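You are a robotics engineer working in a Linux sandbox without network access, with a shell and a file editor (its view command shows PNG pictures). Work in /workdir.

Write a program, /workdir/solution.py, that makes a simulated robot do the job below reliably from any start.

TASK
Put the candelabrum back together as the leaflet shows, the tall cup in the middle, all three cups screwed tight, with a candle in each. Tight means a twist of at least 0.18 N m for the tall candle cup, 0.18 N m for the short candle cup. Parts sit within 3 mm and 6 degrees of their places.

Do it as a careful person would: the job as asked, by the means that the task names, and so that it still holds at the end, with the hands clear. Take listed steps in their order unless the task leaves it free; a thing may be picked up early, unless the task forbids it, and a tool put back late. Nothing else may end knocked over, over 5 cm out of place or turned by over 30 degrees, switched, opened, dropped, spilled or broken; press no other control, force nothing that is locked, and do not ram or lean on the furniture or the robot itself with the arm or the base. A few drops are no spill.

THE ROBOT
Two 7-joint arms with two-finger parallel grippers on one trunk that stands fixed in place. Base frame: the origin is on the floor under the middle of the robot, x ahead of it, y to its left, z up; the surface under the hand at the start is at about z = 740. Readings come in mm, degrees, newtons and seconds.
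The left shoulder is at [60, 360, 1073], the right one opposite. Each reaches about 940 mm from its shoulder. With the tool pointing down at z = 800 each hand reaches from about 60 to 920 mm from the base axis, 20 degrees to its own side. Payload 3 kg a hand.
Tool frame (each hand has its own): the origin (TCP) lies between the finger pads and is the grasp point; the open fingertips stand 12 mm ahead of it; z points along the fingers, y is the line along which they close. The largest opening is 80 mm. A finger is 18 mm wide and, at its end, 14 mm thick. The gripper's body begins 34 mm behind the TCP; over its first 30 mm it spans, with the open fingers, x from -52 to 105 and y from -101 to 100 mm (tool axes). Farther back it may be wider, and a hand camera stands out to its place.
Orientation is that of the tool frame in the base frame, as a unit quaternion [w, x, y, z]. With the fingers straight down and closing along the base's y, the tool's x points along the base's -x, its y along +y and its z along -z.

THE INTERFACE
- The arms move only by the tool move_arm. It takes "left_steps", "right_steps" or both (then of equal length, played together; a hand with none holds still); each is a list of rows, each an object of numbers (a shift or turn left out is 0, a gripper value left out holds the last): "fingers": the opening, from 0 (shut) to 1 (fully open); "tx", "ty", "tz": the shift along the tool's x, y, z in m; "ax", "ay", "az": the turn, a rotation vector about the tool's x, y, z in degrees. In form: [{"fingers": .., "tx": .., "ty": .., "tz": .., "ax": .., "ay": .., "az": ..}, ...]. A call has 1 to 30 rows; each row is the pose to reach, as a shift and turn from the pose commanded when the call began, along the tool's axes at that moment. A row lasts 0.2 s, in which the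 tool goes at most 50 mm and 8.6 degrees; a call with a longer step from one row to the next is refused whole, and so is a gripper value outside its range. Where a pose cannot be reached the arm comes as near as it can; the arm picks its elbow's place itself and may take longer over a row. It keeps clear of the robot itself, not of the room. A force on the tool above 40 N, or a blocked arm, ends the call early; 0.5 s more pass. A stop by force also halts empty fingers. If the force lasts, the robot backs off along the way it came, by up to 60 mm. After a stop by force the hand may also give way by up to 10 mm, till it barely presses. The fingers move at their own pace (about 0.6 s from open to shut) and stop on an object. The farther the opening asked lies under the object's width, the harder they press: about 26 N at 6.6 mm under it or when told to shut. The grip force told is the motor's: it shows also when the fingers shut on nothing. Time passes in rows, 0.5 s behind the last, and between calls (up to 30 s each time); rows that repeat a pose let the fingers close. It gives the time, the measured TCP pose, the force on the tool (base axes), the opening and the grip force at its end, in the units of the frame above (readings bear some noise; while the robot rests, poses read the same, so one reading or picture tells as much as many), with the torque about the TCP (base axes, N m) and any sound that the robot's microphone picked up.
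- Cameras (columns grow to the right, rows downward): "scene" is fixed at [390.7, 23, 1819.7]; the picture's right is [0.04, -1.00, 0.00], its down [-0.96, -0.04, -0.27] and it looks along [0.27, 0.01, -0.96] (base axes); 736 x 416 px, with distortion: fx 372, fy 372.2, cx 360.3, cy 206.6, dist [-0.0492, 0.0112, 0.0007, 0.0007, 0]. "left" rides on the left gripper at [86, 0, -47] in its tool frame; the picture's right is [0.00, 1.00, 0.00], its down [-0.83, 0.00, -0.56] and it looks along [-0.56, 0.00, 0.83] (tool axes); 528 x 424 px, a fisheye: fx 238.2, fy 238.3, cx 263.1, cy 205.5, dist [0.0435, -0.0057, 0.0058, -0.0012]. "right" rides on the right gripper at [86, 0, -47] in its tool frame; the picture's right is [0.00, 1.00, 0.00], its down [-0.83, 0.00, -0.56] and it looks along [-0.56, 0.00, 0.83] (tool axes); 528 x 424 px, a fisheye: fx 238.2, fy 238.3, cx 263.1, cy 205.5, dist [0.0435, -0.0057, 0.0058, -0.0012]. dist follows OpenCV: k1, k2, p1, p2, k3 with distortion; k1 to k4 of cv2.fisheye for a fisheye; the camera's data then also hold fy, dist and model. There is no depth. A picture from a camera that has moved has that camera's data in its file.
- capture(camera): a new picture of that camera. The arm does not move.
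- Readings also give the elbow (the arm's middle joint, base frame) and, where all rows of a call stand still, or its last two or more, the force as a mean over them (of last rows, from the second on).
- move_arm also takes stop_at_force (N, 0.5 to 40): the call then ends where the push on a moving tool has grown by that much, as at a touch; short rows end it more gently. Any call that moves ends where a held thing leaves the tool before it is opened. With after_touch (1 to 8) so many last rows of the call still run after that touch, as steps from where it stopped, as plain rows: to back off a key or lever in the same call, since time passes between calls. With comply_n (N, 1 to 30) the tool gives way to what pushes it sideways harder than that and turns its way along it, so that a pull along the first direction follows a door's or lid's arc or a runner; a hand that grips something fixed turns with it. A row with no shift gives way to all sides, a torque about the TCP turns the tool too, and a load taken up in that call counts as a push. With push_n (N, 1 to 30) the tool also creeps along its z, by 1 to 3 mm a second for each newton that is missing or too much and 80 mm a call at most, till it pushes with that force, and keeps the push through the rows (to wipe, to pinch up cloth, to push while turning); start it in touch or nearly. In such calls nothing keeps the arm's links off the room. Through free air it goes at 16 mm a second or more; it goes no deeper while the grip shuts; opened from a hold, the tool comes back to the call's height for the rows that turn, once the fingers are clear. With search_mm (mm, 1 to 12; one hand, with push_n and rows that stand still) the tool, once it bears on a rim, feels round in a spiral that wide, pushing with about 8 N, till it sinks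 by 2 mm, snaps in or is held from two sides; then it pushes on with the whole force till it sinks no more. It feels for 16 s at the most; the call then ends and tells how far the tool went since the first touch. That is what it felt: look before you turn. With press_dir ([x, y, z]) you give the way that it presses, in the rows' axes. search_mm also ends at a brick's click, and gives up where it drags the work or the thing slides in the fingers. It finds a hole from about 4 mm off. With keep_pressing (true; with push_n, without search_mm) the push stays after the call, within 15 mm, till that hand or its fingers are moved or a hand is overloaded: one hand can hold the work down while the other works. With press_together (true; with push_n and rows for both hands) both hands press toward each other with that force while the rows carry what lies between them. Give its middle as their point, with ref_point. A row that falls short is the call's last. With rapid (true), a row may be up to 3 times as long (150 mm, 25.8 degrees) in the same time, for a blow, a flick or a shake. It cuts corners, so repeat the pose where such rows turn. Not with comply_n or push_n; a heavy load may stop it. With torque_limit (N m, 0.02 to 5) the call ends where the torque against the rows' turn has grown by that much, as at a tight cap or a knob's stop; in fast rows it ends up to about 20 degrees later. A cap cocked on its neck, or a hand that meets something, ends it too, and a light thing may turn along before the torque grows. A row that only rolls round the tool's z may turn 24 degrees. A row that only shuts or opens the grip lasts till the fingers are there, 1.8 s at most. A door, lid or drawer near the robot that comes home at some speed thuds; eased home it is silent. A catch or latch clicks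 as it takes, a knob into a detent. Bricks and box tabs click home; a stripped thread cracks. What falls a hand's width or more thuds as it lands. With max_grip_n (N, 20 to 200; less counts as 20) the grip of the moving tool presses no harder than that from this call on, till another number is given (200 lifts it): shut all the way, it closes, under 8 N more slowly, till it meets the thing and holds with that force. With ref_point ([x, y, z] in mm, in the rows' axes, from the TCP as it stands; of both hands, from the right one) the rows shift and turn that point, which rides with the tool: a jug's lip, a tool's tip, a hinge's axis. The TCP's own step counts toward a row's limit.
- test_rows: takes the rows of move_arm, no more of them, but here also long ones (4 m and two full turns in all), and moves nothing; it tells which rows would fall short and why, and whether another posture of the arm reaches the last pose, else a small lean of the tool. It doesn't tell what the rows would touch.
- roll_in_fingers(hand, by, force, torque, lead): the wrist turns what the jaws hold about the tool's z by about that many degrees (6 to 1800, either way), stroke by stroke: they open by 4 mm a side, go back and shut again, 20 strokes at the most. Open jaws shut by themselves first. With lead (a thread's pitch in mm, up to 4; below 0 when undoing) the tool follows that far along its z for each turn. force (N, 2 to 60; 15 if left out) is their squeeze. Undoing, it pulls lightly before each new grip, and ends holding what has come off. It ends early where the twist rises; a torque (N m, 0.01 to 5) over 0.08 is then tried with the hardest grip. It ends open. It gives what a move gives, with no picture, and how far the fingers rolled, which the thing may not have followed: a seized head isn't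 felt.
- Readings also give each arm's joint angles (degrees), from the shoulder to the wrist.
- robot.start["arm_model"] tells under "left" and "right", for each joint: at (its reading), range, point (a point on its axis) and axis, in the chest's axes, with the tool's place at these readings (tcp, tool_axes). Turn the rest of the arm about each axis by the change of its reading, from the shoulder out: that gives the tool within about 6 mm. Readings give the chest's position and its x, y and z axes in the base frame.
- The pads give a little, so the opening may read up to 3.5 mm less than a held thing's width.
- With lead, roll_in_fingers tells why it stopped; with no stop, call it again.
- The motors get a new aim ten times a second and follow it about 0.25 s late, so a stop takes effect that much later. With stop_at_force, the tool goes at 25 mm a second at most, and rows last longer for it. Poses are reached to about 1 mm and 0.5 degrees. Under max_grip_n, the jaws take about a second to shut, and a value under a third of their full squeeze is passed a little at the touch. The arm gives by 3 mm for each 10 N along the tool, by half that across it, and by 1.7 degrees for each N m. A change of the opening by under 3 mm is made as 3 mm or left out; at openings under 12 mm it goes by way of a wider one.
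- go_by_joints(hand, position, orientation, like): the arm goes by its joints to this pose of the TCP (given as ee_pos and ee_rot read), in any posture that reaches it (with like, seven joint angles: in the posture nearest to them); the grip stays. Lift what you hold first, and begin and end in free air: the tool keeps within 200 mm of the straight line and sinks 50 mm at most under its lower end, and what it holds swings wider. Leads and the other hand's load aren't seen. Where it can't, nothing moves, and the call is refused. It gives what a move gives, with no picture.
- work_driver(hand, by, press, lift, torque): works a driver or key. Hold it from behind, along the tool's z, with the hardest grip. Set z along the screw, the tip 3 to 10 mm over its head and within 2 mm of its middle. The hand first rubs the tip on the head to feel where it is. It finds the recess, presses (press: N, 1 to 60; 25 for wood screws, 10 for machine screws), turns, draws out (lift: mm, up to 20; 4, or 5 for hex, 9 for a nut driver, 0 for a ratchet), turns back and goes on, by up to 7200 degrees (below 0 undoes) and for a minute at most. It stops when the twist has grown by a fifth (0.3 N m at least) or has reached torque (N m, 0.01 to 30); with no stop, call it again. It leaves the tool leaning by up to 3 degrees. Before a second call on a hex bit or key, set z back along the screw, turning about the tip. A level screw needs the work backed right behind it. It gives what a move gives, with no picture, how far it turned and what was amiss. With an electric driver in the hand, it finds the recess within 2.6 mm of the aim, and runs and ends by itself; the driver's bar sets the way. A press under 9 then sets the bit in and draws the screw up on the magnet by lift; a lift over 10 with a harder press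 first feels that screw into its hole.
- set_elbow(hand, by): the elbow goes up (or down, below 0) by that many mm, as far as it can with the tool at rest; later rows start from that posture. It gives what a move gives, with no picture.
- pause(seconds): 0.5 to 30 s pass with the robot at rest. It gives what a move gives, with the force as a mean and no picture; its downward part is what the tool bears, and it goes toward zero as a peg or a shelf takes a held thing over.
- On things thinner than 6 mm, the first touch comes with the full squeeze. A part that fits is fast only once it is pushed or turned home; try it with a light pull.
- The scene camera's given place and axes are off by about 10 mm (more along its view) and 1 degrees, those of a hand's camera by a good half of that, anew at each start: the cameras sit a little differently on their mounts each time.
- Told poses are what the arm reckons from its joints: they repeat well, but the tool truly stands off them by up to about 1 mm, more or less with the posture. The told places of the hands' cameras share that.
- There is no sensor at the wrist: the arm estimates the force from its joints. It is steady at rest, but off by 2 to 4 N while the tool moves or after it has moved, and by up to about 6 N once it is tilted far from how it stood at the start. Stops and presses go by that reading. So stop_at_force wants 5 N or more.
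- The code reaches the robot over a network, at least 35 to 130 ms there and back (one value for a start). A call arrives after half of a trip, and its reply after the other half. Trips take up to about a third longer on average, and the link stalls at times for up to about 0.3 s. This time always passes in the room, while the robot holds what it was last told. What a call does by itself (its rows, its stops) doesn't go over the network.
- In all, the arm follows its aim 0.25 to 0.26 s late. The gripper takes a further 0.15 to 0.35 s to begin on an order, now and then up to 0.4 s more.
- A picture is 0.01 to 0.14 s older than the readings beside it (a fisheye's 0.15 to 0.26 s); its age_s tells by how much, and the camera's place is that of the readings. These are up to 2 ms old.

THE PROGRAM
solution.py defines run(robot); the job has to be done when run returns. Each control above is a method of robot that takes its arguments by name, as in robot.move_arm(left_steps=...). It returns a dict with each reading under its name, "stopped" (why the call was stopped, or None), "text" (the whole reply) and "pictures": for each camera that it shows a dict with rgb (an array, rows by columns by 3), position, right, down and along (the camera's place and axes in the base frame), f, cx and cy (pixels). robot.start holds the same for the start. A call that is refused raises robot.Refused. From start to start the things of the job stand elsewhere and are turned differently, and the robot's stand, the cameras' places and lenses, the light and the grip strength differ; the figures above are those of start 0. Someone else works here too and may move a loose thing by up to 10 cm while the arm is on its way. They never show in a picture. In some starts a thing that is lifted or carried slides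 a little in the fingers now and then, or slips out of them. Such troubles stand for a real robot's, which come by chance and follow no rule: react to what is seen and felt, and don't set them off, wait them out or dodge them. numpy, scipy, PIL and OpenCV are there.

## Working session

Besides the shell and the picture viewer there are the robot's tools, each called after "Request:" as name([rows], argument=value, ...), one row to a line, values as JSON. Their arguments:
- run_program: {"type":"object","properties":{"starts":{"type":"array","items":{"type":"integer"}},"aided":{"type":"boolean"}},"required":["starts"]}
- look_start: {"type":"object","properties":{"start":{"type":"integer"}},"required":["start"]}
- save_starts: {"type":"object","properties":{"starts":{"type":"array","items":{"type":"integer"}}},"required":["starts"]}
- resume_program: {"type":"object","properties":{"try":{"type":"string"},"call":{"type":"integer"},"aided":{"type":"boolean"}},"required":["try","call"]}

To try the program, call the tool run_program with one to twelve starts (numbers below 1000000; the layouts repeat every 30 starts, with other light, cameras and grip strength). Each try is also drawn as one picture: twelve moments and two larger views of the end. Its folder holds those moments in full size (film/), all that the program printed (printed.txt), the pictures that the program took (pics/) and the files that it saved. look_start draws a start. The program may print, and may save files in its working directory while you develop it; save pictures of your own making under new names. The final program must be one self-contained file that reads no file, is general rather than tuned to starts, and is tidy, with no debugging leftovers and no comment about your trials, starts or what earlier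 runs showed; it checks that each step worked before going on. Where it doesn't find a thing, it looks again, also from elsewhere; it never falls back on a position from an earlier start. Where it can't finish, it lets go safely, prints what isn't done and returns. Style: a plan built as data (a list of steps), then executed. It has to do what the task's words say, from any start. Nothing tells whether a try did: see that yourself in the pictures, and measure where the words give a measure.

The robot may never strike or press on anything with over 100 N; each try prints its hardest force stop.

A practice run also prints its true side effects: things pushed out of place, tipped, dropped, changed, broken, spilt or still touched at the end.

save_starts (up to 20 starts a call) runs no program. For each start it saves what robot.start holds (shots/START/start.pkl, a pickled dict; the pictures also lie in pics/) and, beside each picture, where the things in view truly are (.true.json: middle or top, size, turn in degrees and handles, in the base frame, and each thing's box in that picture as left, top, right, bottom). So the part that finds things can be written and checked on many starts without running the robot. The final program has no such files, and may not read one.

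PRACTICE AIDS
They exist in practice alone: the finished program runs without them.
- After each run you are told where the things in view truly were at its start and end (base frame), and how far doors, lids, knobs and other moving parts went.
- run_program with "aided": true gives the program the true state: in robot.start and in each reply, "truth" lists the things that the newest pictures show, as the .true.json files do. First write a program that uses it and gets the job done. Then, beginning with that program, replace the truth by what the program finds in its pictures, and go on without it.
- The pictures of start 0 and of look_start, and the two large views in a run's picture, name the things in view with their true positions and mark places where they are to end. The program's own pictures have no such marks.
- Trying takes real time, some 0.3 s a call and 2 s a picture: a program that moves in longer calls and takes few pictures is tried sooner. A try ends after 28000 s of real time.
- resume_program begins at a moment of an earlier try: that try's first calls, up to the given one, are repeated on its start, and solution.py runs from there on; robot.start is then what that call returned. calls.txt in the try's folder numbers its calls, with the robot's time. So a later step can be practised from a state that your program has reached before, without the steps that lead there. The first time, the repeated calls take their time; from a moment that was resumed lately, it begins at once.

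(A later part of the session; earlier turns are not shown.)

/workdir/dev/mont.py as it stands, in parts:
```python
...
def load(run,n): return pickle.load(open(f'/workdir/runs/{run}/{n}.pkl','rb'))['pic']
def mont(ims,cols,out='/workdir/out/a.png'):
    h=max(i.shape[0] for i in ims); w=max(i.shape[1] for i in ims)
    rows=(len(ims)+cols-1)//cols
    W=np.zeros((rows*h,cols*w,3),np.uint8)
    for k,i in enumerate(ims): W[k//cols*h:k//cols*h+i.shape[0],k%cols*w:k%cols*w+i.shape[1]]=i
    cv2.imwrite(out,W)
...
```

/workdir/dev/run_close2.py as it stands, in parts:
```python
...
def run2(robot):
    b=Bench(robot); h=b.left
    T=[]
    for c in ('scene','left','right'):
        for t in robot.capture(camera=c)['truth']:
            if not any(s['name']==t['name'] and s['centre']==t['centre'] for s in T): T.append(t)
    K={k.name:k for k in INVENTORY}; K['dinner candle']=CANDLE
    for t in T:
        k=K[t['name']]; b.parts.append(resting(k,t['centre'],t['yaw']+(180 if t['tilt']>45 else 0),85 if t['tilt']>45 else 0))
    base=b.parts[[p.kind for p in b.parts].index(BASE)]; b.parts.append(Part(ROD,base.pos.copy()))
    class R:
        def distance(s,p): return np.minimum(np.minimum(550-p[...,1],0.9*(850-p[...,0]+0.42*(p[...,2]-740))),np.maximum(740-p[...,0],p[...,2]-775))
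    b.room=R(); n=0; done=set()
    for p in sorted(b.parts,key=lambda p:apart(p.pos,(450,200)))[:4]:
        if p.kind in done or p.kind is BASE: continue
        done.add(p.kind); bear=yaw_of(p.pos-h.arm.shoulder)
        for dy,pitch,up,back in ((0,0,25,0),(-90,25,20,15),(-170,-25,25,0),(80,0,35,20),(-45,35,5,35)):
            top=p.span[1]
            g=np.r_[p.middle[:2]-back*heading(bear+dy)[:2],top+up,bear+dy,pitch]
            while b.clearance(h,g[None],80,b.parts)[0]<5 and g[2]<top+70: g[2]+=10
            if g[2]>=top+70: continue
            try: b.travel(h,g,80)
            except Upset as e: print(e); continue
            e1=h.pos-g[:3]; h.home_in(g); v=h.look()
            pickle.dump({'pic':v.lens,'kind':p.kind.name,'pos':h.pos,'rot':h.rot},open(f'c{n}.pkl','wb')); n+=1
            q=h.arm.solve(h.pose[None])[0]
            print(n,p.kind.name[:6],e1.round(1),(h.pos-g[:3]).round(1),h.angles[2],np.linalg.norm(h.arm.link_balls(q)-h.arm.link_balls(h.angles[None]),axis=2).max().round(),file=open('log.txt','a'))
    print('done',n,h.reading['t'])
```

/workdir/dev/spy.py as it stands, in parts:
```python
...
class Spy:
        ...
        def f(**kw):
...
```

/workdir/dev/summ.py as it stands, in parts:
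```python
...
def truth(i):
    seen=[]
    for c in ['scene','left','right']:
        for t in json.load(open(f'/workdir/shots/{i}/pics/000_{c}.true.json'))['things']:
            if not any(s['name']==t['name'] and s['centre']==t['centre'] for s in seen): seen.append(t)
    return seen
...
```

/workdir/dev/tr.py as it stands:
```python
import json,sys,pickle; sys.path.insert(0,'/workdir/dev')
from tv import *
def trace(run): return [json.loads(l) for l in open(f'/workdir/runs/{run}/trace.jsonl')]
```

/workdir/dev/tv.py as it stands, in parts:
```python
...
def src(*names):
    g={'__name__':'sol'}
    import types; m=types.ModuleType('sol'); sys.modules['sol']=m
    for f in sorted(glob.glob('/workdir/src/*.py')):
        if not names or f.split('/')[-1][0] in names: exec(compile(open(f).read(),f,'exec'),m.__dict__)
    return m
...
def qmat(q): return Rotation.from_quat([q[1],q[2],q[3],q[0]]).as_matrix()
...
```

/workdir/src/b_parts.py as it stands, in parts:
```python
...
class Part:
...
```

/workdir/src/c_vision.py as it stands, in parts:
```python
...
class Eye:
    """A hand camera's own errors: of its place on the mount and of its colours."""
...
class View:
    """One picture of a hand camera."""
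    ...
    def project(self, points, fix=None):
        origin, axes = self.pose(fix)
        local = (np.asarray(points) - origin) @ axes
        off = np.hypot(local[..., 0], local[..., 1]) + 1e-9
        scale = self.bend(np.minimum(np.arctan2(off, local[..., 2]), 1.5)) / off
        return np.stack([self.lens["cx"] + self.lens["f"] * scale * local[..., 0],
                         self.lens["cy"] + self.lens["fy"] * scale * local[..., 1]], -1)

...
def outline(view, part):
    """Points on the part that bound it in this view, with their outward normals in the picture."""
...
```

```bash
cd /workdir && for s in 0 2; do echo == $s; cut -c1-190 runs/013_start$s/log.txt | grep -v "put lost.*-5[0-9][0-9]\|put lost.*-49"; done
```

```text
== 0
[28 t=52] surveyed [ 1.16 -1.49  0.58  0.01  0.08  0.14] [ 0.85  0.96 -9.28 -0.28 -0.08  0.47]
[28 t=52] pick left bell foot@[534.9, 309.1, 740.0] [534.9, 309.1, 753.5, 45.0, 0.0]
[34 t=77]    lower [534.4, 309.2, 753.5, 45.0, 0.0] 10 -> -0.60
[35 t=79] mount left put the bell foot (middle) [527.6, 154.5, 931.9, 36.3, 0.0]
[37 t=83]    aim view 0 -> [527.1, 154.8, 919.0]
[39 t=86]    lower [527.0, 154.7, 889.9, 36.3, 0.0] 6 -> 41.50
[43 t=97]    is_seated bell foot@[527.1, 154.8, 775.0] view -> True
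[43 t=97] pick left fluted stem@[432.4, 300.6, 740.0] [432.4, 300.6, 776.0, 30.0, 0.0]
[49 t=106]    lower [432.2, 300.9, 776.0, 30.0, 0.0] 10 -> -0.60
[50 t=107] mount left put the fluted stem (middle) [526.6, 154.6, 954.4, 21.3, 0.0]
[54 t=114]    aim view 0 -> [526.9, 154.8, 919.0]
[56 t=117]    lower [526.4, 154.6, 889.4, 21.3, 0.0] 6 -> 49.60
[60 t=129]    is_seated fluted stem@[526.9, 154.8, 795.0] view -> True
[60 t=129] pick left ruby glass ball@[596.0, 389.7, 740.0] [596.0, 389.7, 757.0, 15.0, 0.0]
[62 t=133]    put loose spool neck@[656.4, 98.5, 740.0] -> spool neck@[654.5, 100.3, 740.0] [0. 0. 1.]
[66 t=138]    lower [595.7, 389.8, 757.0, 15.0, 0.0] 10 -> 0.20
[67 t=140] mount left put the ruby glass ball (middle) [527.0, 154.8, 936.2, 6.3, 0.1]
[69 t=145]    aim view 0 -> [527.1, 154.9, 919.0]
[71 t=148]    lower [527.3, 155.0, 889.2, 6.3, 0.1] 6 -> 31.70
[75 t=156]    is_seated ruby glass ball@[527.1, 154.9, 835.0] view -> True
[75 t=156] pick left beaded collar@[796.8, 141.3, 740.0] [796.8, 141.3, 753.5, 0.0, 0.0]
[81 t=166]    lower [796.3, 141.9, 753.5, 0.0, 0.0] 10 -> 0.50
[82 t=167] mount left put the beaded collar (middle) [527.7, 154.9, 933.0, -8.7, 0.0]
[84 t=172]    aim view 0 -> [527.3, 155.1, 919.0]
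[86 t=175]    lower [527.9, 155.0, 890.0, -8.7, 0.0] 6 -> 27.30
[90 t=186]    is_seated beaded collar@[527.3, 155.1, 863.0] view -> True
[90 t=186] pick left cross arm@[768.0, 448.7, 740.0] [768.0, 448.7, 753.5, 42.0, 0.0]
[96 t=198]    lower [767.6, 448.4, 753.5, 42.0, 0.0] 10 -> -0.20
[97 t=200] mount left put the cross arm (middle) [527.4, 155.2, 932.3, 54.8, 0.1]
[99 t=205]    aim view 0 -> [527.3, 154.4, 919.0]
[101 t=208]    lower [527.3, 154.5, 889.3, 54.8, 0.1] 6 -> 27.80
[105 t=215]    is_seated cross arm@[527.3, 154.4, 873.0] view -> True
[105 t=215] pick left spool neck@[654.5, 100.3, 740.0] [655.5, 100.6, 755.9, -165.0, 12.0]
[108 t=224]    put loose drip pan@[558.4, -25.9, 740.0] -> drip pan@[555.7, -25.9, 740.0] [0. 0. 1.]
[110 t=226]    put loose spool neck@[654.5, 100.3, 740.0] -> spool neck@[656.6, 99.8, 740.0] [0. 0. 1.]
[112 t=230]    lower [657.6, 100.1, 755.9, -165.0, 12.0] 10 -> 0.41
[113 t=231] mount left put the spool neck (middle) [528.0, 155.4, 935.3, -128.7, 12.1]
[115 t=235]    put loose drip pan@[555.7, -25.9, 740.0] -> drip pan@[557.2, -32.6, 740.0] [0. 0. 1.]
[115 t=235]   !! mount Upset the drip pan isn't where it was
[116 t=237] mount left put the spool neck (middle) [528.0, 155.4, 935.3, -128.7, 12.1]
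[118 t=238]    aim view 0 -> [527.8, 154.4, 919.0]
[120 t=242]    lower [528.6, 155.4, 900.3, -128.7, 12.1] 6 -> 0.70
[123 t=245]    is_seated spool neck@[527.8, 154.4, 885.0] view -> True
[123 t=245] pick left drip pan@[640.8, 26.1, 740.0] [640.8, 26.1, 753.5, 60.0, 0.0]
[126 t=253]    put loose drip pan@[557.2, -32.6, 740.0] -> drip pan@[557.0, -24.5, 740.0] [0. 0. 1.]
[126 t=253]   !! pick Upset the drip pan isn't where it was
[127 t=254] pick left drip pan@[640.8, 26.1, 740.0] [640.8, 26.1, 753.5, 60.0, 0.0]
[131 t=258]    put loose marble base@[527.8, 154.4, 740.0] -> marble base@[527.6, 157.1, 740.0] [0. 0. 1.]
[131 t=258]    put loose drip pan@[640.8, 26.1, 740.0] -> drip pan@[640.4, 27.9, 740.0] [0. 0. 1.]
[133 t=261]    lower [640.4, 27.9, 753.5, 60.0, 0.0] 10 -> 0.50
[134 t=263] mount left put the drip pan (middle) [527.9, 157.5, 933.0, 51.3, -0.3]
[136 t=267]    put loose marble base@[527.6, 157.1, 740.0] -> marble base@[527.1, 154.8, 740.0] [0. 0. 1.]
[136 t=267]    aim view 0 -> [527.1, 154.8, 919.0]
[138 t=270]    lower [527.4, 155.2, 916.0, 51.3, -0.3] 6 -> 17.00
[142 t=276]    is_seated drip pan@[527.1, 154.8, 903.0] view -> True
[142 t=276] pick left tall candle cup@[678.3, 211.1, 751.9] [715.0, 225.4, 761.4, -158.7, 24.0]
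[149 t=292]    lower [715.4, 225.7, 761.4, -158.6, 24.0] 10 -> -0.73
[150 t=293] put_down left
[154 t=303]    hold changed tall candle cup@[-32.4, 0.1, 23.8] tall candle cup@[-30.4, 0.1, 23.3] [ 0.   1.2 -0. ]
[156 t=306]    lower [376.7, 36.8, 775.5, -135.0, -59.5] 5 -> 4.97
[158 t=308] pick left tall candle cup@[380.0, 39.8, 740.0] [380.0, 39.8, 782.0, -135.0, 0.0]
[162 t=312]    put loose tall candle cup@[380.0, 39.8, 740.0] -> tall candle cup@[378.3, 38.9, 740.0] [0. 0. 1.]
[164 t=316]    lower [378.3, 38.9, 782.0, -135.0, 0.0] 10 -> 1.00
[165 t=318] mount left put the tall candle cup (middle) [527.3, 155.1, 962.0, -128.7, -0.1]
[167 t=322]    put loose drip pan@[557.0, -24.5, 740.0] -> drip pan@[556.9, -29.7, 740.0] [0. 0. 1.]
[167 t=322]    aim view 0 -> [527.7, 154.4, 919.0]
[169 t=325]    lower [528.0, 154.7, 953.0, -128.7, -0.1] 6 -> 0.30
[172 t=327]    is_seated tall candle cup@[527.7, 154.4, 911.0] view -> True
[172 t=327] tighten tighten the tall candle cup (middle)
[174 t=329]    aim view 0 -> [528.5, 155.2, 956.0]
[176 t=331]    lower [528.5, 155.2, 953.0, -120.0, 0.0] 10 -> 0.10
[180 t=443]    is_seated tall candle cup@[528.5, 155.2, 906.5] view -> True
[180 t=443] pick left drip pan@[556.9, -29.7, 740.0] [556.9, -29.7, 753.5, -30.0, 0.0]
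[182 t=446]    put loose drip pan@[556.9, -29.7, 740.0] -> drip pan@[557.5, -24.6, 740.0] [0. 0. 1.]
[186 t=452]    lower [557.9, -24.7, 753.5, -30.0, 0.0] 10 -> -0.10
[187 t=454] mount left put the drip pan (side) [494.5, 77.4, 913.4, 36.3, 0.2]
[189 t=458]    put loose short candle cup@[623.0, -181.4, 740.0] -> short candle cup@[621.2, -178.7, 740.0] [0. 0. 1.]
[189 t=458]    aim view 1 -> [491.0, 78.0, 900.0]
[191 t=462]    lower [491.1, 78.1, 897.4, 36.3, 0.2] 6 -> 0.70
[194 t=464]    is_seated drip pan@[492.0, 78.4, 885.0] view -> True
[194 t=464] pick left drip pan@[806.8, 50.8, 740.0] [805.8, 50.5, 755.1, 15.0, 12.0]
[196 t=468]    put loose candle@[888.3, -207.4, 740.0] -> candle@[887.1, -204.3, 740.0] [0. 0. 1.]
[200 t=474]    lower [805.4, 51.6, 755.1, 15.0, 12.0] 10 -> 0.09
[201 t=476] mount left put the drip pan (side) [565.3, 233.5, 915.2, -100.5, 11.9]
[203 t=482]    aim view -1 -> [563.4, 232.6, 900.0]
[205 t=485]    lower [563.7, 234.2, 899.2, -100.5, 11.9] 6 -> 15.90
[209 t=491]    is_seated drip pan@[562.6, 233.0, 885.0] view -> True
[209 t=491] pick left short candle cup@[733.0, 60.7, 740.0] [733.0, 60.7, 777.0, -90.0, 0.0]
[215 t=500]    lower [733.1, 61.7, 777.0, -90.0, 0.0] 10 -> 0.20
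[216 t=501] mount left put the short candle cup (side) [562.6, 233.0, 937.2, -83.7, -0.3]
[218 t=505]   !! aim Upset the cross arm isn't to be seen
[218 t=505]   !! mount Upset the cross arm isn't to be seen
[219 t=507] mount left put the short candle cup (side) [562.6, 233.0, 937.2, -83.7, -0.3]
[221 t=509]   !! aim Upset the cross arm has been turned
[221 t=509]   !! mount Upset the cross arm has been turned
[222 t=510] mount left put the short candle cup (side) [576.5, 225.3, 937.2, -79.4, -0.3]
[224 t=512]    aim view -1 -> [576.8, 225.0, 900.0]
[226 t=515]    lower [576.8, 225.0, 928.7, -79.4, -0.3] 6 -> 3.00
[229 t=517]    is_seated short candle cup@[576.0, 225.6, 892.5] view -> False
[229 t=517]   !! mount Upset the short candle cup isn't at its place
== 2
[28 t=53] surveyed [ 0.55 -2.91  1.39 -0.1  -0.29 -0.64] [ 5.67  3.06 -0.83  0.13  0.15  0.12]
[28 t=53] pick left bell foot@[689.6, 376.4, 740.0] [689.6, 376.4, 753.5, 30.0, 0.0]
[34 t=80]    lower [689.9, 376.5, 753.5, 30.0, 0.0] 10 -> -0.10
[35 t=82] mount left put the bell foot (middle) [660.2, 214.8, 932.4, 31.4, 0.1]
[37 t=86]    put loose beaded collar@[863.8, 135.2, 740.0] -> beaded collar@[866.3, 134.4, 740.0] [0. 0. 1.]
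[37 t=86]    aim view 0 -> [659.8, 214.3, 919.0]
[39 t=90]    lower [659.6, 214.2, 889.4, 31.4, 0.1] 6 -> 27.50
[43 t=98]    is_seated bell foot@[659.8, 214.3, 775.0] view -> True
[43 t=98] pick left fluted stem@[560.4, 256.0, 740.0] [560.4, 256.0, 776.0, 0.0, 0.0]
[47 t=104]    put loose marble base@[659.8, 214.3, 740.0] -> marble base@[662.8, 215.3, 740.0] [0. 0. 1.]
[49 t=107]    lower [560.4, 256.1, 776.0, 0.0, 0.0] 10 -> -0.20
[50 t=109] mount left put the fluted stem (middle) [663.1, 215.3, 954.8, 1.3, -0.0]
[52 t=113]    put loose short candle cup@[512.4, 60.5, 740.0] -> short candle cup@[515.1, 60.7, 740.0] [0. 0. 1.]
[52 t=113]    put loose marble base@[662.8, 215.3, 740.0] -> marble base@[660.5, 214.9, 740.0] [0. 0. 1.]
[52 t=113]    aim view 0 -> [660.5, 214.9, 919.0]
[54 t=119]    lower [660.7, 214.9, 889.8, 1.3, -0.0] 6 -> -0.70
[57 t=122]    is_seated fluted stem@[660.5, 214.9, 795.0] view -> True
[57 t=122] pick left ruby glass ball@[781.8, 484.3, 740.0] [781.8, 484.3, 757.0, 30.0, 0.0]
[63 t=132]    lower [781.6, 484.4, 757.0, 30.0, 0.0] 10 -> -0.40
[64 t=134] mount left put the ruby glass ball (middle) [660.4, 214.8, 935.6, 31.4, -0.4]
[66 t=138]    aim view 0 -> [660.0, 214.3, 919.0]
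[68 t=144]    lower [659.9, 214.3, 889.6, 31.4, -0.4] 6 -> 0.40
[71 t=146]    is_seated ruby glass ball@[660.0, 214.3, 835.0] view -> True
[71 t=146] pick left beaded collar@[866.3, 134.4, 740.0] [864.5, 133.3, 756.1, -150.0, -24.0]
[74 t=155]    put loose candle@[756.1, 50.3, 740.0] -> candle@[759.6, 50.6, 740.0] [0. 0. 1.]
[78 t=161]    lower [863.3, 133.0, 756.1, -150.0, -24.0] 10 -> -0.32
[79 t=162] mount left put the beaded collar (middle) [658.2, 213.2, 934.8, -148.6, -23.8]
[81 t=167]    put loose marble base@[660.0, 214.3, 740.0] -> marble base@[661.9, 215.1, 740.0] [0. 0. 1.]
[81 t=167]    aim view 0 -> [661.9, 215.1, 919.0]
[83 t=170]    lower [660.1, 213.9, 887.8, -148.6, -23.8] 6 -> 46.10
[87 t=180]    is_seated beaded collar@[661.9, 215.1, 863.0] view -> True
[87 t=180] pick left cross arm@[480.8, 487.6, 740.0] [480.8, 487.6, 753.5, -53.7, 0.0]
[93 t=202]    lower [481.6, 487.6, 753.5, -53.8, 0.0] 10 -> 0.10
[94 t=204] mount left put the cross arm (middle) [662.2, 214.8, 932.6, -40.5, 0.3]
[96 t=209]    hold changed cross arm@[0.5, 0.0, 13.6] cross arm@[-0.3, -0.0, 14.8] [ 0.  -1.4 -0. ]
[96 t=209]    aim view 0 -> [660.8, 215.4, 919.0]
[98 t=213]    lower [660.8, 215.4, 889.8, -40.5, -1.1] 6 -> 27.63
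[102 t=223]    is_seated cross arm@[660.8, 215.4, 873.0] view -> True
[102 t=223] pick left spool neck@[470.2, 231.6, 740.0] [470.2, 231.6, 756.0, -30.0, 0.0]
[104 t=226]    put loose drip pan@[519.8, 154.4, 740.0] -> drip pan@[522.0, 152.9, 740.0] [0. 0. 1.]
[108 t=232]    lower [469.3, 232.5, 756.0, -30.0, 0.0] 10 -> -0.10
[109 t=234] mount left put the spool neck (middle) [660.7, 215.5, 934.9, -28.5, 0.1]
[111 t=238]    aim view 0 -> [660.0, 215.3, 919.0]
[113 t=242]    lower [660.0, 215.3, 899.9, -28.5, 0.1] 6 -> 19.60
[117 t=250]    is_seated spool neck@[660.0, 215.3, 885.0] view -> True
[117 t=250] pick left drip pan@[522.0, 152.9, 740.0] [522.0, 152.9, 753.5, -60.0, 0.0]
[119 t=254]    put loose drip pan@[781.0, 119.6, 740.0] -> drip pan@[783.4, 118.3, 740.0] [0. 0. 1.]
[119 t=254]    put loose drip pan@[522.0, 152.9, 740.0] -> drip pan@[520.1, 154.5, 740.0] [0. 0. 1.]
[121 t=256]    put loose marble base@[660.0, 215.3, 740.0] -> marble base@[663.1, 215.0, 740.0] [0. 0. 1.]
[123 t=259]    lower [520.8, 154.0, 753.5, -60.0, 0.0] 10 -> -0.40
[124 t=261] mount left put the drip pan (middle) [663.2, 214.8, 932.1, -58.5, 0.1]
[126 t=265]    put loose marble base@[663.1, 215.0, 740.0] -> marble base@[660.3, 214.7, 740.0] [0. 0. 1.]
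[126 t=265]    aim view 0 -> [660.2, 215.8, 919.0]
[128 t=269]    lower [660.3, 215.6, 915.1, -58.5, 0.1] 6 -> 1.70
[131 t=271]    put loose candle@[759.6, 50.6, 740.0] -> candle@[756.8, 51.8, 740.0] [0. 0. 1.]
[131 t=271]    is_seated drip pan@[660.2, 215.8, 903.0] view -> True
[131 t=271] pick left tall candle cup@[774.4, 249.1, 751.9] [790.2, 285.3, 761.4, -113.5, 24.0]
[135 t=278]    put loose marble base@[660.2, 215.8, 740.0] -> marble base@[660.0, 213.1, 740.0] [0. 0. 1.]
[137 t=283]    lower [790.7, 285.2, 761.4, -112.9, 24.0] 10 -> 0.47
[138 t=285] put_down left
[141 t=292]    put loose marble base@[660.0, 213.1, 740.0] -> marble base@[662.4, 215.6, 740.0] [0. 0. 1.]
[141 t=292]    hold changed tall candle cup@[-31.7, -0.1, 24.9] tall candle cup@[-29.3, -0.1, 23.8] [-0.   0.6  0. ]
[143 t=296]    lower [478.6, 254.2, 774.8, -105.0, -60.0] 5 -> 5.02
[145 t=298] pick left tall candle cup@[480.0, 259.8, 740.0] [480.0, 259.8, 782.0, -45.0, 0.0]
[151 t=309]    lower [480.8, 259.5, 782.0, -45.0, 0.0] 10 -> -0.30
[152 t=311] mount left put the tall candle cup (middle) [662.9, 215.1, 960.7, -43.5, 0.0]
[154 t=315]    put loose candle@[756.8, 51.8, 740.0] -> candle@[758.0, 48.9, 740.0] [0. 0. 1.]
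[154 t=315]    put loose marble base@[662.4, 215.6, 740.0] -> marble base@[661.0, 214.8, 740.0] [0. 0. 1.]
[154 t=315]    aim view 0 -> [661.0, 214.8, 919.0]
[156 t=318]    lower [661.5, 214.3, 951.7, -43.5, 0.0] 6 -> 0.70
[159 t=321]    is_seated tall candle cup@[661.0, 214.8, 911.0] view -> True
[159 t=321] tighten tighten the tall candle cup (middle)
[161 t=322]    put loose candle@[758.0, 48.9, 740.0] -> candle@[764.4, 38.5, 740.0] [0. 0. 1.]
[161 t=322]   !! tighten Upset the candle isn't where it was
[162 t=324] tighten tighten the tall candle cup (middle)
[164 t=325]    put loose candle@[764.4, 38.5, 740.0] -> candle@[766.3, 35.8, 740.0] [0. 0. 1.]
[164 t=325]    aim view 0 -> [660.4, 215.3, 956.0]
[166 t=328]    lower [660.4, 215.3, 953.0, -45.0, 0.0] 10 -> -0.70
[170 t=419]    put loose candle@[766.3, 35.8, 740.0] -> candle@[757.5, 49.6, 740.0] [0. 0. 1.]
[170 t=419]   !! tighten Upset the candle isn't where it was
[171 t=421] tighten tighten the tall candle cup (middle)
[173 t=422]    put loose candle@[757.5, 49.6, 740.0] -> candle@[760.2, 49.7, 740.0] [0. 0. 1.]
[173 t=422]    aim view 0 -> [661.2, 215.1, 951.5]
[175 t=425]    lower [661.2, 215.1, 948.5, -75.0, 0.0] 10 -> 0.40
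[179 t=543]    put loose marble base@[661.2, 215.1, 740.0] -> marble base@[658.5, 213.7, 740.0] [0. 0. 1.]
[179 t=543]    put loose drip pan@[783.4, 118.3, 740.0] -> drip pan@[780.4, 118.4, 740.0] [0. 0. 1.]
[179 t=543]    is_seated tall candle cup@[658.5, 213.7, 906.5] view -> True
[179 t=543] pick left drip pan@[671.9, -140.8, 740.0] [671.9, -140.8, 753.5, -45.0, 0.0]
[181 t=547]    put loose candle@[760.2, 49.7, 740.0] -> candle@[757.6, 49.7, 740.0] [0. 0. 1.]
[183 t=549]    put loose drip pan@[671.9, -140.8, 740.0] -> drip pan@[674.2, -141.0, 740.0] [0. 0. 1.]
[185 t=553]    lower [674.2, -141.0, 753.5, -45.0, 0.0] 10 -> 0.00
[186 t=555] mount left put the drip pan (side) [733.4, 172.4, 913.5, -73.5, 0.5]
[188 t=560]    put loose drip pan@[780.4, 118.4, 740.0] -> drip pan@[782.8, 117.5, 740.0] [0. 0. 1.]
[188 t=560]   !! mount Upset the short candle cup isn't where it was
[191 t=565]    put lost short candle cup@[589.7, 104.7, 740.0] -> short candle cup@[589.6, 104.7, 740.0] [0. 0. 1.]
[195 t=575]    put lost candle@[757.6, 49.7, 740.0] -> candle@[831.2, 36.2, 749.8] [-1.   -0.02  0.  ]
[195 t=575] mount left put the drip pan (side) [733.9, 173.3, 913.5, 16.5, 0.5]
[197 t=578]   !! aim Upset the cross arm has been turned
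[197 t=578]   !! mount Upset the cross arm has been turned
[198 t=580] mount left put the drip pan (side) [725.7, 160.8, 913.5, 6.4, 0.5]
[200 t=581]    aim view 1 -> [725.1, 159.4, 900.0]
[202 t=585]    lower [725.9, 159.5, 897.5, 6.4, 0.5] 6 -> 0.90
[205 t=588]    is_seated drip pan@[724.6, 160.3, 885.0] view -> True
```

View /workdir/runs/013_start0/film.png

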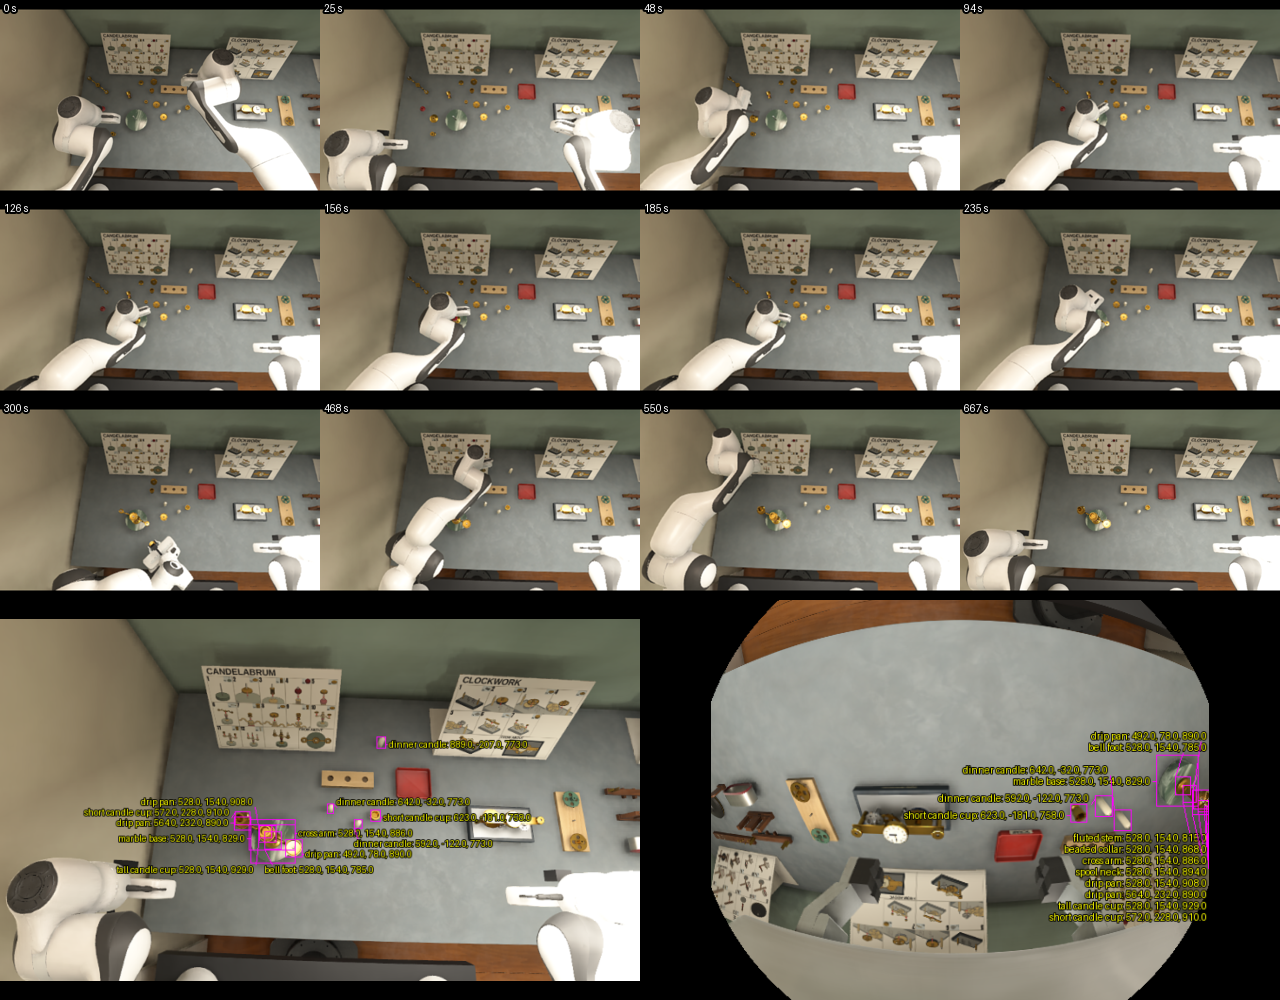

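```bash
cd /workdir && for s in 5 9; do echo == $s; cut -c1-170 runs/013_start$s/log.txt | grep -v "put lost.*-5[0-9][0-9]\|put lost.*-49" | grep -v "put loose" | tail -32; done; python - <<'EOF'
import sys; sys.path.insert(0,'dev')
from tr import *
for st in (0,2,5,9):
    for r in trace(f'013_start{st}'):
        if r['call']=='roll_in_fingers' or 'search_mm' in r['kw'] or (r['stopped'] and 'stop_at_force' not in r['kw']):
            print(st,r['n'],r['t'],r['real'],r['call'],r['left_ee_pos'],r['left_ft_force'],r.get('fingers rolled'),[t[:150] for t in r['text']][:2])
EOF
```

```text
== 5
[127 t=247] pick left drip pan@[750.5, 223.2, 740.0] [750.5, 223.2, 753.5, 30.0, 0.0]
[133 t=256]    lower [750.2, 223.6, 753.5, 30.0, 0.0] 10 -> -0.50
[134 t=258] mount left put the drip pan (middle) [583.2, 271.5, 932.0, 35.4, -0.4]
[136 t=262]    aim view 0 -> [582.6, 271.7, 919.0]
[138 t=266]    lower [582.4, 271.5, 915.0, 35.4, -0.4] 6 -> 1.80
[141 t=268]    is_seated drip pan@[582.6, 271.7, 903.0] view -> True
[141 t=268] pick left short candle cup@[493.4, 139.9, 740.0] [493.4, 139.9, 777.0, 15.0, 0.0]
[147 t=277]    lower [494.7, 139.8, 777.0, 15.0, 0.0] 10 -> 0.40
[148 t=279] put_down left
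[152 t=287]    lower [439.3, 399.8, 774.9, 15.0, 0.1] 5 -> 2.70
[154 t=289] pick right tall candle cup@[512.0, 4.4, 751.9] [481.4, 32.8, 759.8, 137.1, -48.0]
[162 t=306]    lower [478.2, 34.5, 759.8, 136.6, -48.0] 10 -> -0.54
[163 t=308] put_down right
[169 t=328]    lower [442.5, 97.7, 779.1, 135.0, 36.1] 5 -> 3.51
[171 t=330] pick left tall candle cup@[439.5, 99.9, 740.0] [439.5, 99.9, 782.0, 0.0, 0.0]
[180 t=349]    lower [440.0, 98.8, 782.0, 0.0, 0.0] 10 -> 0.00
[181 t=350] mount left put the tall candle cup (middle) [584.1, 273.2, 961.0, -9.6, 0.1]
[183 t=355]    aim view 0 -> [583.9, 272.0, 919.0]
[185 t=357]    lower [583.2, 272.2, 952.0, -9.6, 0.1] 6 -> 8.80
[189 t=378]    is_seated tall candle cup@[583.9, 272.0, 911.0] view -> True
[189 t=378] tighten tighten the tall candle cup (middle)
[191 t=380]    aim view 0 -> [582.9, 272.2, 956.0]
[193 t=383]    lower [582.9, 272.2, 953.0, -15.0, 0.0] 10 -> 0.50
[197 t=510]    is_seated tall candle cup@[582.9, 272.2, 906.5] view -> True
[197 t=510] pick left drip pan@[525.6, -65.3, 740.0] [525.6, -65.3, 753.5, -120.0, 0.0]
[203 t=520]    lower [525.4, -66.6, 753.5, -120.0, 0.0] 10 -> 0.80
[204 t=521] mount left put the drip pan (side) [547.8, 195.1, 914.3, 35.4, -0.4]
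[207 t=529]    aim view 1 -> [542.8, 196.2, 900.0]
[209 t=532]    lower [543.0, 196.4, 898.3, 35.4, -0.4] 6 -> 15.70
[213 t=541]    is_seated drip pan@[543.9, 196.7, 885.0] view -> False
[213 t=541]   !! mount Upset the drip pan isn't at its place
[216 t=546]    put lost drip pan@[543.9, 196.7, 885.0] -> drip pan@[922.4, 177.8, 740.0] [0. 0. 1.]
== 9
[27 t=48] surveyed [ 2.4   3.27 -6.42  0.66 -0.55 -0.73] [-0.38 -3.63 11.58  0.03  0.61 -1.07]
[27 t=48] pick left bell foot@[767.4, 40.3, 740.0] [767.4, 40.3, 753.5, -45.0, 0.0]
[29 t=68]   !! pick Upset the drip pan isn't where it was
[30 t=70] pick left bell foot@[766.1, 37.5, 740.0] [766.1, 37.5, 753.5, -45.0, 0.0]
[36 t=77]    lower [766.1, 38.6, 753.5, -45.0, 0.0] 10 -> 0.40
[37 t=79] mount left put the bell foot (middle) [453.0, 273.5, 932.9, -42.4, -0.1]
[39 t=84]   !! mount Upset the drip pan isn't where it was
[40 t=86] mount left put the bell foot (middle) [453.0, 273.5, 932.9, -42.4, -0.1]
[42 t=87]    aim view 0 -> [452.7, 274.6, 919.0]
[44 t=92]    lower [452.6, 274.7, 889.9, -42.4, -0.1] 6 -> 0.00
[47 t=94]    is_seated bell foot@[452.7, 274.6, 775.0] view -> False
[47 t=94]   !! mount Upset the bell foot isn't at its place
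0 40 93.8 179 move_arm [528.7, 154.3, 884.4] [0.8, 0.2, 0.9] None ['the left tool went since the first touch: [0.8, -0.3, -32.3]', 'stopped in row 3 (left hand): it sank and bears again, or is held from two sides; the commanded pose is now the measured one']
0 57 125.9 250 move_arm [528.1, 154.1, 884.3] [0.7, -0.7, 1.9] None ['the left tool went since the first touch: [0.9, -0.4, -54.5]', 'stopped in row 3 (left hand): it sank and bears again, or is held from two sides; the commanded pose is now the measured one']
0 72 153.3 310 move_arm [527.4, 154.3, 884.3] [2.1, -0.8, 0.2] None ['the left tool went since the first touch: [-0.4, -0.3, -36.4]', 'stopped in row 3 (left hand): the force on the tool passed its limit at 40 N (the readings are from after the stop); the commanded pose is now the mea']
0 87 183.6 382 move_arm [529.0, 154.1, 884.1] [0.0, -1.2, 1.0] None ['the left tool went since the first touch: [0.7, -0.4, 0.0]', 'stopped in row 3 (left hand): it sank and bears again, or is held from two sides; the commanded pose is now the measured one']
0 102 212.7 446 move_arm [528.4, 154.7, 886.3] [1.3, -0.9, -1.9] None ['the left tool went since the first touch: [0.5, 0.5, -30.4]', 'stopped in row 3 (left hand): it sank and bears again, or is held from two sides; the commanded pose is now the measured one']
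0 139 273.6 584 move_arm [528.2, 155.1, 918.1] [0.6, 0.0, 0.6] None ['the left tool went since the first touch: [1.2, -0.2, -15.0]', 'stopped in row 3 (left hand): it sank and bears again, or is held from two sides; the commanded pose is now the measured one']
0 177 396.2 943 roll_in_fingers [528.9, 153.7, 951.0] [1.4, -0.2, 0.5] 990.0 ['fingers rolled: 990.0', 'strokes: 7']
0 178 441.9 1099 roll_in_fingers [528.2, 153.8, 952.3] [0.9, 1.5, -0.1] 223.0 ['fingers rolled: 223.0', 'strokes: 5']
0 206 488.6 1236 move_arm [563.7, 233.5, 900.1] [1.9, -0.1, 0.1] None ['the left tool went since the first touch: [-0.5, -1.0, -15.0]', 'stopped in row 3 (left hand): it sank and bears again, or is held from two sides; the commanded pose is now the measured one']
2 40 94.8 177 move_arm [660.3, 214.5, 884.7] [2.4, 0.3, -1.3] None ['the left tool went since the first touch: [0.4, 0.6, -32.3]', 'stopped in row 3 (left hand): it sank and bears again, or is held from two sides; the commanded pose is now the measured one']
2 84 177.4 340 move_arm [658.9, 213.8, 881.4] [2.1, 0.8, -1.7] None ['the left tool went since the first touch: [-1.1, -0.4, -38.0]', 'stopped in row 3 (left hand): it sank and bears again, or is held from two sides; the commanded pose is now the measured one']
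2 99 220.2 433 move_arm [661.0, 213.7, 886.9] [0.3, 1.7, -1.0] None ['the left tool went since the first touch: [0.2, -1.1, -30.6]', 'stopped in row 3 (left hand): it sank and bears again, or is held from two sides; the commanded pose is now the measured one']
2 114 247.4 499 move_arm [659.6, 214.7, 900.5] [-0.2, 2.5, 0.8] None ['the left tool went since the first touch: [-0.7, -0.5, -18.9]', 'stopped in row 3 (left hand): it sank and bears again, or is held from two sides; the commanded pose is now the measured one']
2 167 394.9 925 roll_in_fingers [660.4, 214.9, 948.5] [1.8, 0.9, -0.2] 1090.0 ['fingers rolled: 1090.0', 'strokes: 7']
2 168 417.7 996 roll_in_fingers [660.4, 215.2, 948.4] [0.1, 2.6, 0.3] 2.0 ['fingers rolled: 2.0', 'strokes: 2']
2 176 488.7 1207 roll_in_fingers [660.0, 212.8, 949.5] [0.7, -0.1, -1.8] 880.0 ['fingers rolled: 880.0', 'strokes: 6']
2 177 541.4 1366 roll_in_fingers [658.8, 213.3, 949.2] [1.4, -0.4, 0.2] 422.0 ['fingers rolled: 422.0', 'strokes: 5']
5 45 102.1 189 move_arm [583.9, 273.4, 884.4] [0.3, -0.6, 1.3] None ['the left tool went since the first touch: [0.3, 1.0, -32.8]', 'stopped in row 3 (left hand): it sank and bears again, or is held from two sides; the commanded pose is now the measured one']
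5 90 176.7 353 move_arm [583.0, 272.9, 917.3] [0.6, -1.0, 1.5] None ['the left tool went since the first touch: [1.1, 1.5, -15.0]', 'stopped in row 3 (left hand): it sank and bears again, or is held from two sides; the commanded pose is now the measured one']
5 92 184.8 373 move_arm [583.3, 273.0, 883.9] [1.1, -1.3, 1.3] None ['the left tool went since the first touch: [-0.8, 0.1, 0.0]', 'stopped in row 3 (left hand): it sank and bears again, or is held from two sides; the commanded pose is now the measured one']
5 107 212.5 431 move_arm [582.9, 271.9, 916.9] [0.7, -0.5, 0.1] None ['the left tool went since the first touch: [-0.9, -0.1, -14.4]', 'stopped in row 3 (left hand): it sank and bears again, or is held from two sides; the commanded pose is now the measured one']
5 109 219.3 449 move_arm [583.0, 272.9, 886.2] [0.9, 0.8, -0.3] None ['the left tool went since the first touch: [0.0, 0.8, -30.6]', 'stopped in row 3 (left hand): it sank and bears again, or is held from two sides; the commanded pose is now the measured one']
5 124 245.0 518 move_arm [583.4, 273.1, 900.8] [0.9, -0.7, 1.3] None ['the left tool went since the first touch: [0.1, 0.9, -18.9]', 'stopped in row 3 (left hand): it sank and bears again, or is held from two sides; the commanded pose is now the measured one']
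5 186 375.6 853 move_arm [584.2, 272.8, 952.9] [-0.8, 0.6, 4.5] None ['the left tool went since the first touch: [0.0, 0.0, -0.1]']
5 194 448.5 1121 roll_in_fingers [583.0, 273.0, 950.1] [0.4, -2.3, 0.8] 1080.0 ['fingers rolled: 1080.0', 'strokes: 7']
5 195 508.8 1317 roll_in_fingers [582.8, 273.2, 949.5] [1.5, -1.7, 0.3] 330.0 ['fingers rolled: 330.0', 'strokes: 6']
5 210 538.9 1407 move_arm [540.4, 197.2, 899.0] [0.9, -2.0, 1.9] None ['the left tool went since the first touch: [-3.2, 0.2, 0.1]', 'stopped in row 3 (left hand): it sank and bears again, or is held from two sides; the commanded pose is now the measured one']
```

```bash
cd /workdir && cat > dev/rv.py <<'EOF'
# recorded runs: views with the program's state
import sys; sys.path.insert(0,'/workdir/dev')
from tr import *
np.set_printoptions(precision=2,suppress=True,linewidth=170)
S=src()
K={k.name:k for k in (*S.INVENTORY,S.ROD)}; K['dinner candle']=S.CANDLE
def numbers(run): return [int(f[-8:-4]) for f in sorted(glob.glob(f'/workdir/runs/{run}/v0*.pkl'))]
def rec(run,n,eyes=None):
    v=pickle.load(open(f'/workdir/runs/{run}/v{n:04d}.pkl','rb')); s=pickle.load(open(f'/workdir/runs/{run}/s{n:04d}.pkl','rb'))
    if eyes: eye=eyes[v['hand']]
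    else: eye=S.Eye(); eye.fix=s['fix']; eye.tint=s['tint']
    R=qmat(v['rot']); P=np.array(v['pos']); load=None
    if s['hold']: load=S.Part(K[s['hold'][0]],P+R@s['hold'][1],R@s['hold'][2],'held')
    V=S.View(eye,v['pic'],P,R,v['opening'],load); V.truth=v['truth']; V.state=s; V.n=n; V.hand=v['hand']
    V.parts=[S.Part(K[a],b,c,d) for a,b,c,d in s['parts']]
    return V
def img(V,parts=(),z=1.5,flip=True):
    im=cv2.resize(np.ascontiguousarray(V.rgb[...,::-1]).astype(np.uint8),None,fx=z,fy=z,interpolation=cv2.INTER_CUBIC)
    for p in parts:
        for q in V.project(S.outline(V,p)[0]): cv2.circle(im,tuple(((q+0.5)*z*16-8).astype(int).tolist()),10,(0,255,0),-1,cv2.LINE_AA,4)
    im=np.ascontiguousarray(im[::-1,::-1]); cv2.putText(im,str(V.n),(4,14),0,0.5,(0,255,255),1); return im
EOF
export OMP_NUM_THREADS=1; python - <<'EOF'
import sys; sys.path.insert(0,'dev')
from rv import *
for r in trace('013_start0'):
    if r['call']=='roll_in_fingers': print(r['text'],r['stopped'])
for st,ns in ((2,(167,168,176,177)),(5,(194,195))):
  for r in trace(f'013_start{st}'):
    if r['n'] in ns: print(r['text'],r['stopped'])
V=rec('013_start0',37); print(V.truth[:2])
for r in trace('013_start0'):
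    if 36<=r['n']<=43 or 54<=r['n']<=57 or 69<=r['n']<=72: print(r['n'],r['call'],r['left_ee_pos'],r['left_ft_force'],r['left_ft_torque'],r['left_gripper_width'],r['stopped'])
ims=[]
for run,n in (('013_start0',37),('013_start0',218),('013_start0',224),('013_start9',47),('013_start5',207),('013_start5',213)):
    V=rec(run,n); ims.append(img(V,[p for p in V.parts if p.state=='fitted'][-1:],1.2))
mont(ims,3)
EOF
```

```text
['fingers rolled: 990.0', 'strokes: 7'] None
['fingers rolled: 223.0', 'strokes: 5', 'stopped: the twist at the wrist rose to the torque asked for'] the twist at the wrist rose to the torque asked for
['fingers rolled: 1090.0', 'strokes: 7'] None
['fingers rolled: 2.0', 'strokes: 2', 'stopped: the twist at the wrist rose to the torque asked for'] the twist at the wrist rose to the torque asked for
['fingers rolled: 880.0', 'strokes: 6'] None
['fingers rolled: 422.0', 'strokes: 5', 'stopped: the twist at the wrist rose to the torque asked for'] the twist at the wrist rose to the torque asked for
['fingers rolled: 1080.0', 'strokes: 7'] None
['fingers rolled: 330.0', 'strokes: 6', 'stopped: the twist at the wrist rose to the torque asked for'] the twist at the wrist rose to the torque asked for
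[{'name': 'marble base', 'centre': [529.0, 154.0, 829.0], 'size': [140.0, 140.0, 179.0], 'yaw': -101.0, 'tilt': 0, 'foot_top_z': [740.0, 919.0]}, {'name': 'bell foot', 'centre': [527.0, 154.0, 969.0], 'size': [56.0, 56.0, 20.0], 'yaw': -111.0, 'tilt': 0, 'foot_top_z': [959.0, 979.0]}]
36 move_arm [527.4, 153.9, 971.6] [0.5, 1.5, -0.6] [-0.09, 0.1, 0.04] 54.6 NoneTraceback (most recent call last):
  File "<stdin>", line 10, in <module>
KeyError: 'left_ee_pos'
```

View /workdir/out/a.png

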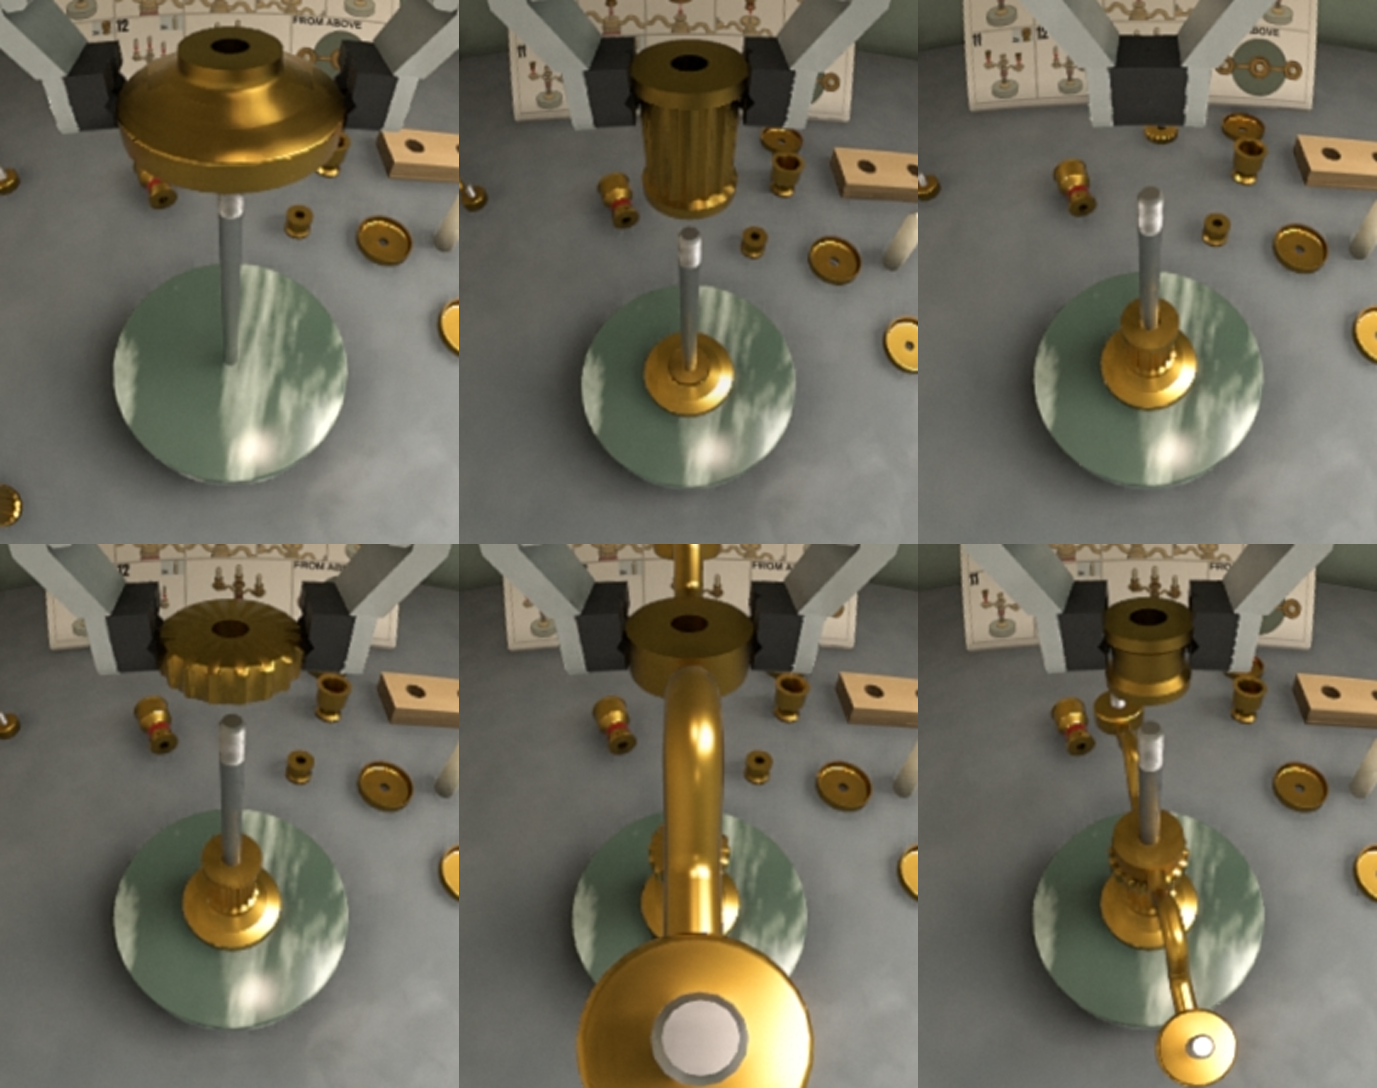

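```bash
cd /workdir && export OMP_NUM_THREADS=1; python - <<'EOF'
import sys; sys.path.insert(0,'dev')
from rv import *
for r in trace('013_start0'):
    if (36<=r['n']<=43 or 53<=r['n']<=57 or 68<=r['n']<=72) and r['call']!='capture': print(r['n'],r['call'],r['left_ee_pos'],r['left_ft_force'],r['left_ft_torque'],r['left_gripper_width'],(r['stopped'] or '')[:30])
ims=[]
for run,n in (('013_start0',37),('013_start0',218),('013_start0',224),('013_start9',47),('013_start5',207),('013_start5',213)):
    V=rec(run,n); ims.append(img(V,[p for p in V.parts if p.state=='fitted' and (p.kind in (S.ARM,S.ROD) or run[-1]=='9')],1.2))
mont(ims,3)
EOF
```

```text
36 move_arm [527.4, 153.9, 971.6] [0.5, 1.5, -0.6] [-0.09, 0.1, 0.04] 54.6 
38 move_arm [527.1, 155.4, 937.2] [1.2, -0.8, 0.1] [0.16, 0.07, 0.03] 54.6 
39 move_arm [527.3, 154.8, 931.4] [2.4, 0.3, 0.2] [-0.02, 0.06, 0.01] 54.6 stopped in row 4 (left hand): 
40 move_arm [528.7, 154.3, 884.4] [0.8, 0.2, 0.9] [0.08, 0.07, 0.25] 54.6 stopped in row 3 (left hand): 
41 move_arm [528.7, 154.3, 884.4] [0.8, 0.5, 0.7] [0.06, 0.08, 0.25] 70.6 
42 move_arm [527.0, 154.9, 971.9] [0.8, -0.1, 1.2] [0.04, 0.11, -0.04] 70.6 
53 move_arm [526.5, 154.3, 994.0] [0.6, 0.3, -0.9] [-0.08, 0.16, 0.07] 26.2 
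55 move_arm [526.2, 154.7, 960.7] [2.5, 0.0, 0.0] [0.02, 0.35, 0.13] 26.2 
56 move_arm [527.1, 154.4, 939.0] [1.0, -0.5, 0.6] [0.02, 0.03, 0.16] 26.2 stopped in row 8 (left hand): 
57 move_arm [528.1, 154.1, 884.3] [0.7, -0.7, 1.9] [0.13, 0.0, 0.1] 26.2 stopped in row 3 (left hand): 
68 move_arm [527.5, 155.6, 976.5] [1.5, -0.3, -0.7] [0.01, 0.22, 0.05] 35.4 
70 move_arm [527.7, 154.9, 942.6] [1.3, -2.0, 0.5] [0.22, 0.06, 0.06] 35.4 
71 move_arm [527.6, 154.7, 920.9] [1.5, 0.0, 0.3] [-0.06, 0.13, 0.11] 35.4 stopped in row 8 (left hand): 
72 move_arm [527.4, 154.3, 884.3] [2.1, -0.8, 0.2] [0.0, 0.21, 0.02] 35.4 stopped in row 3 (left hand): 
```

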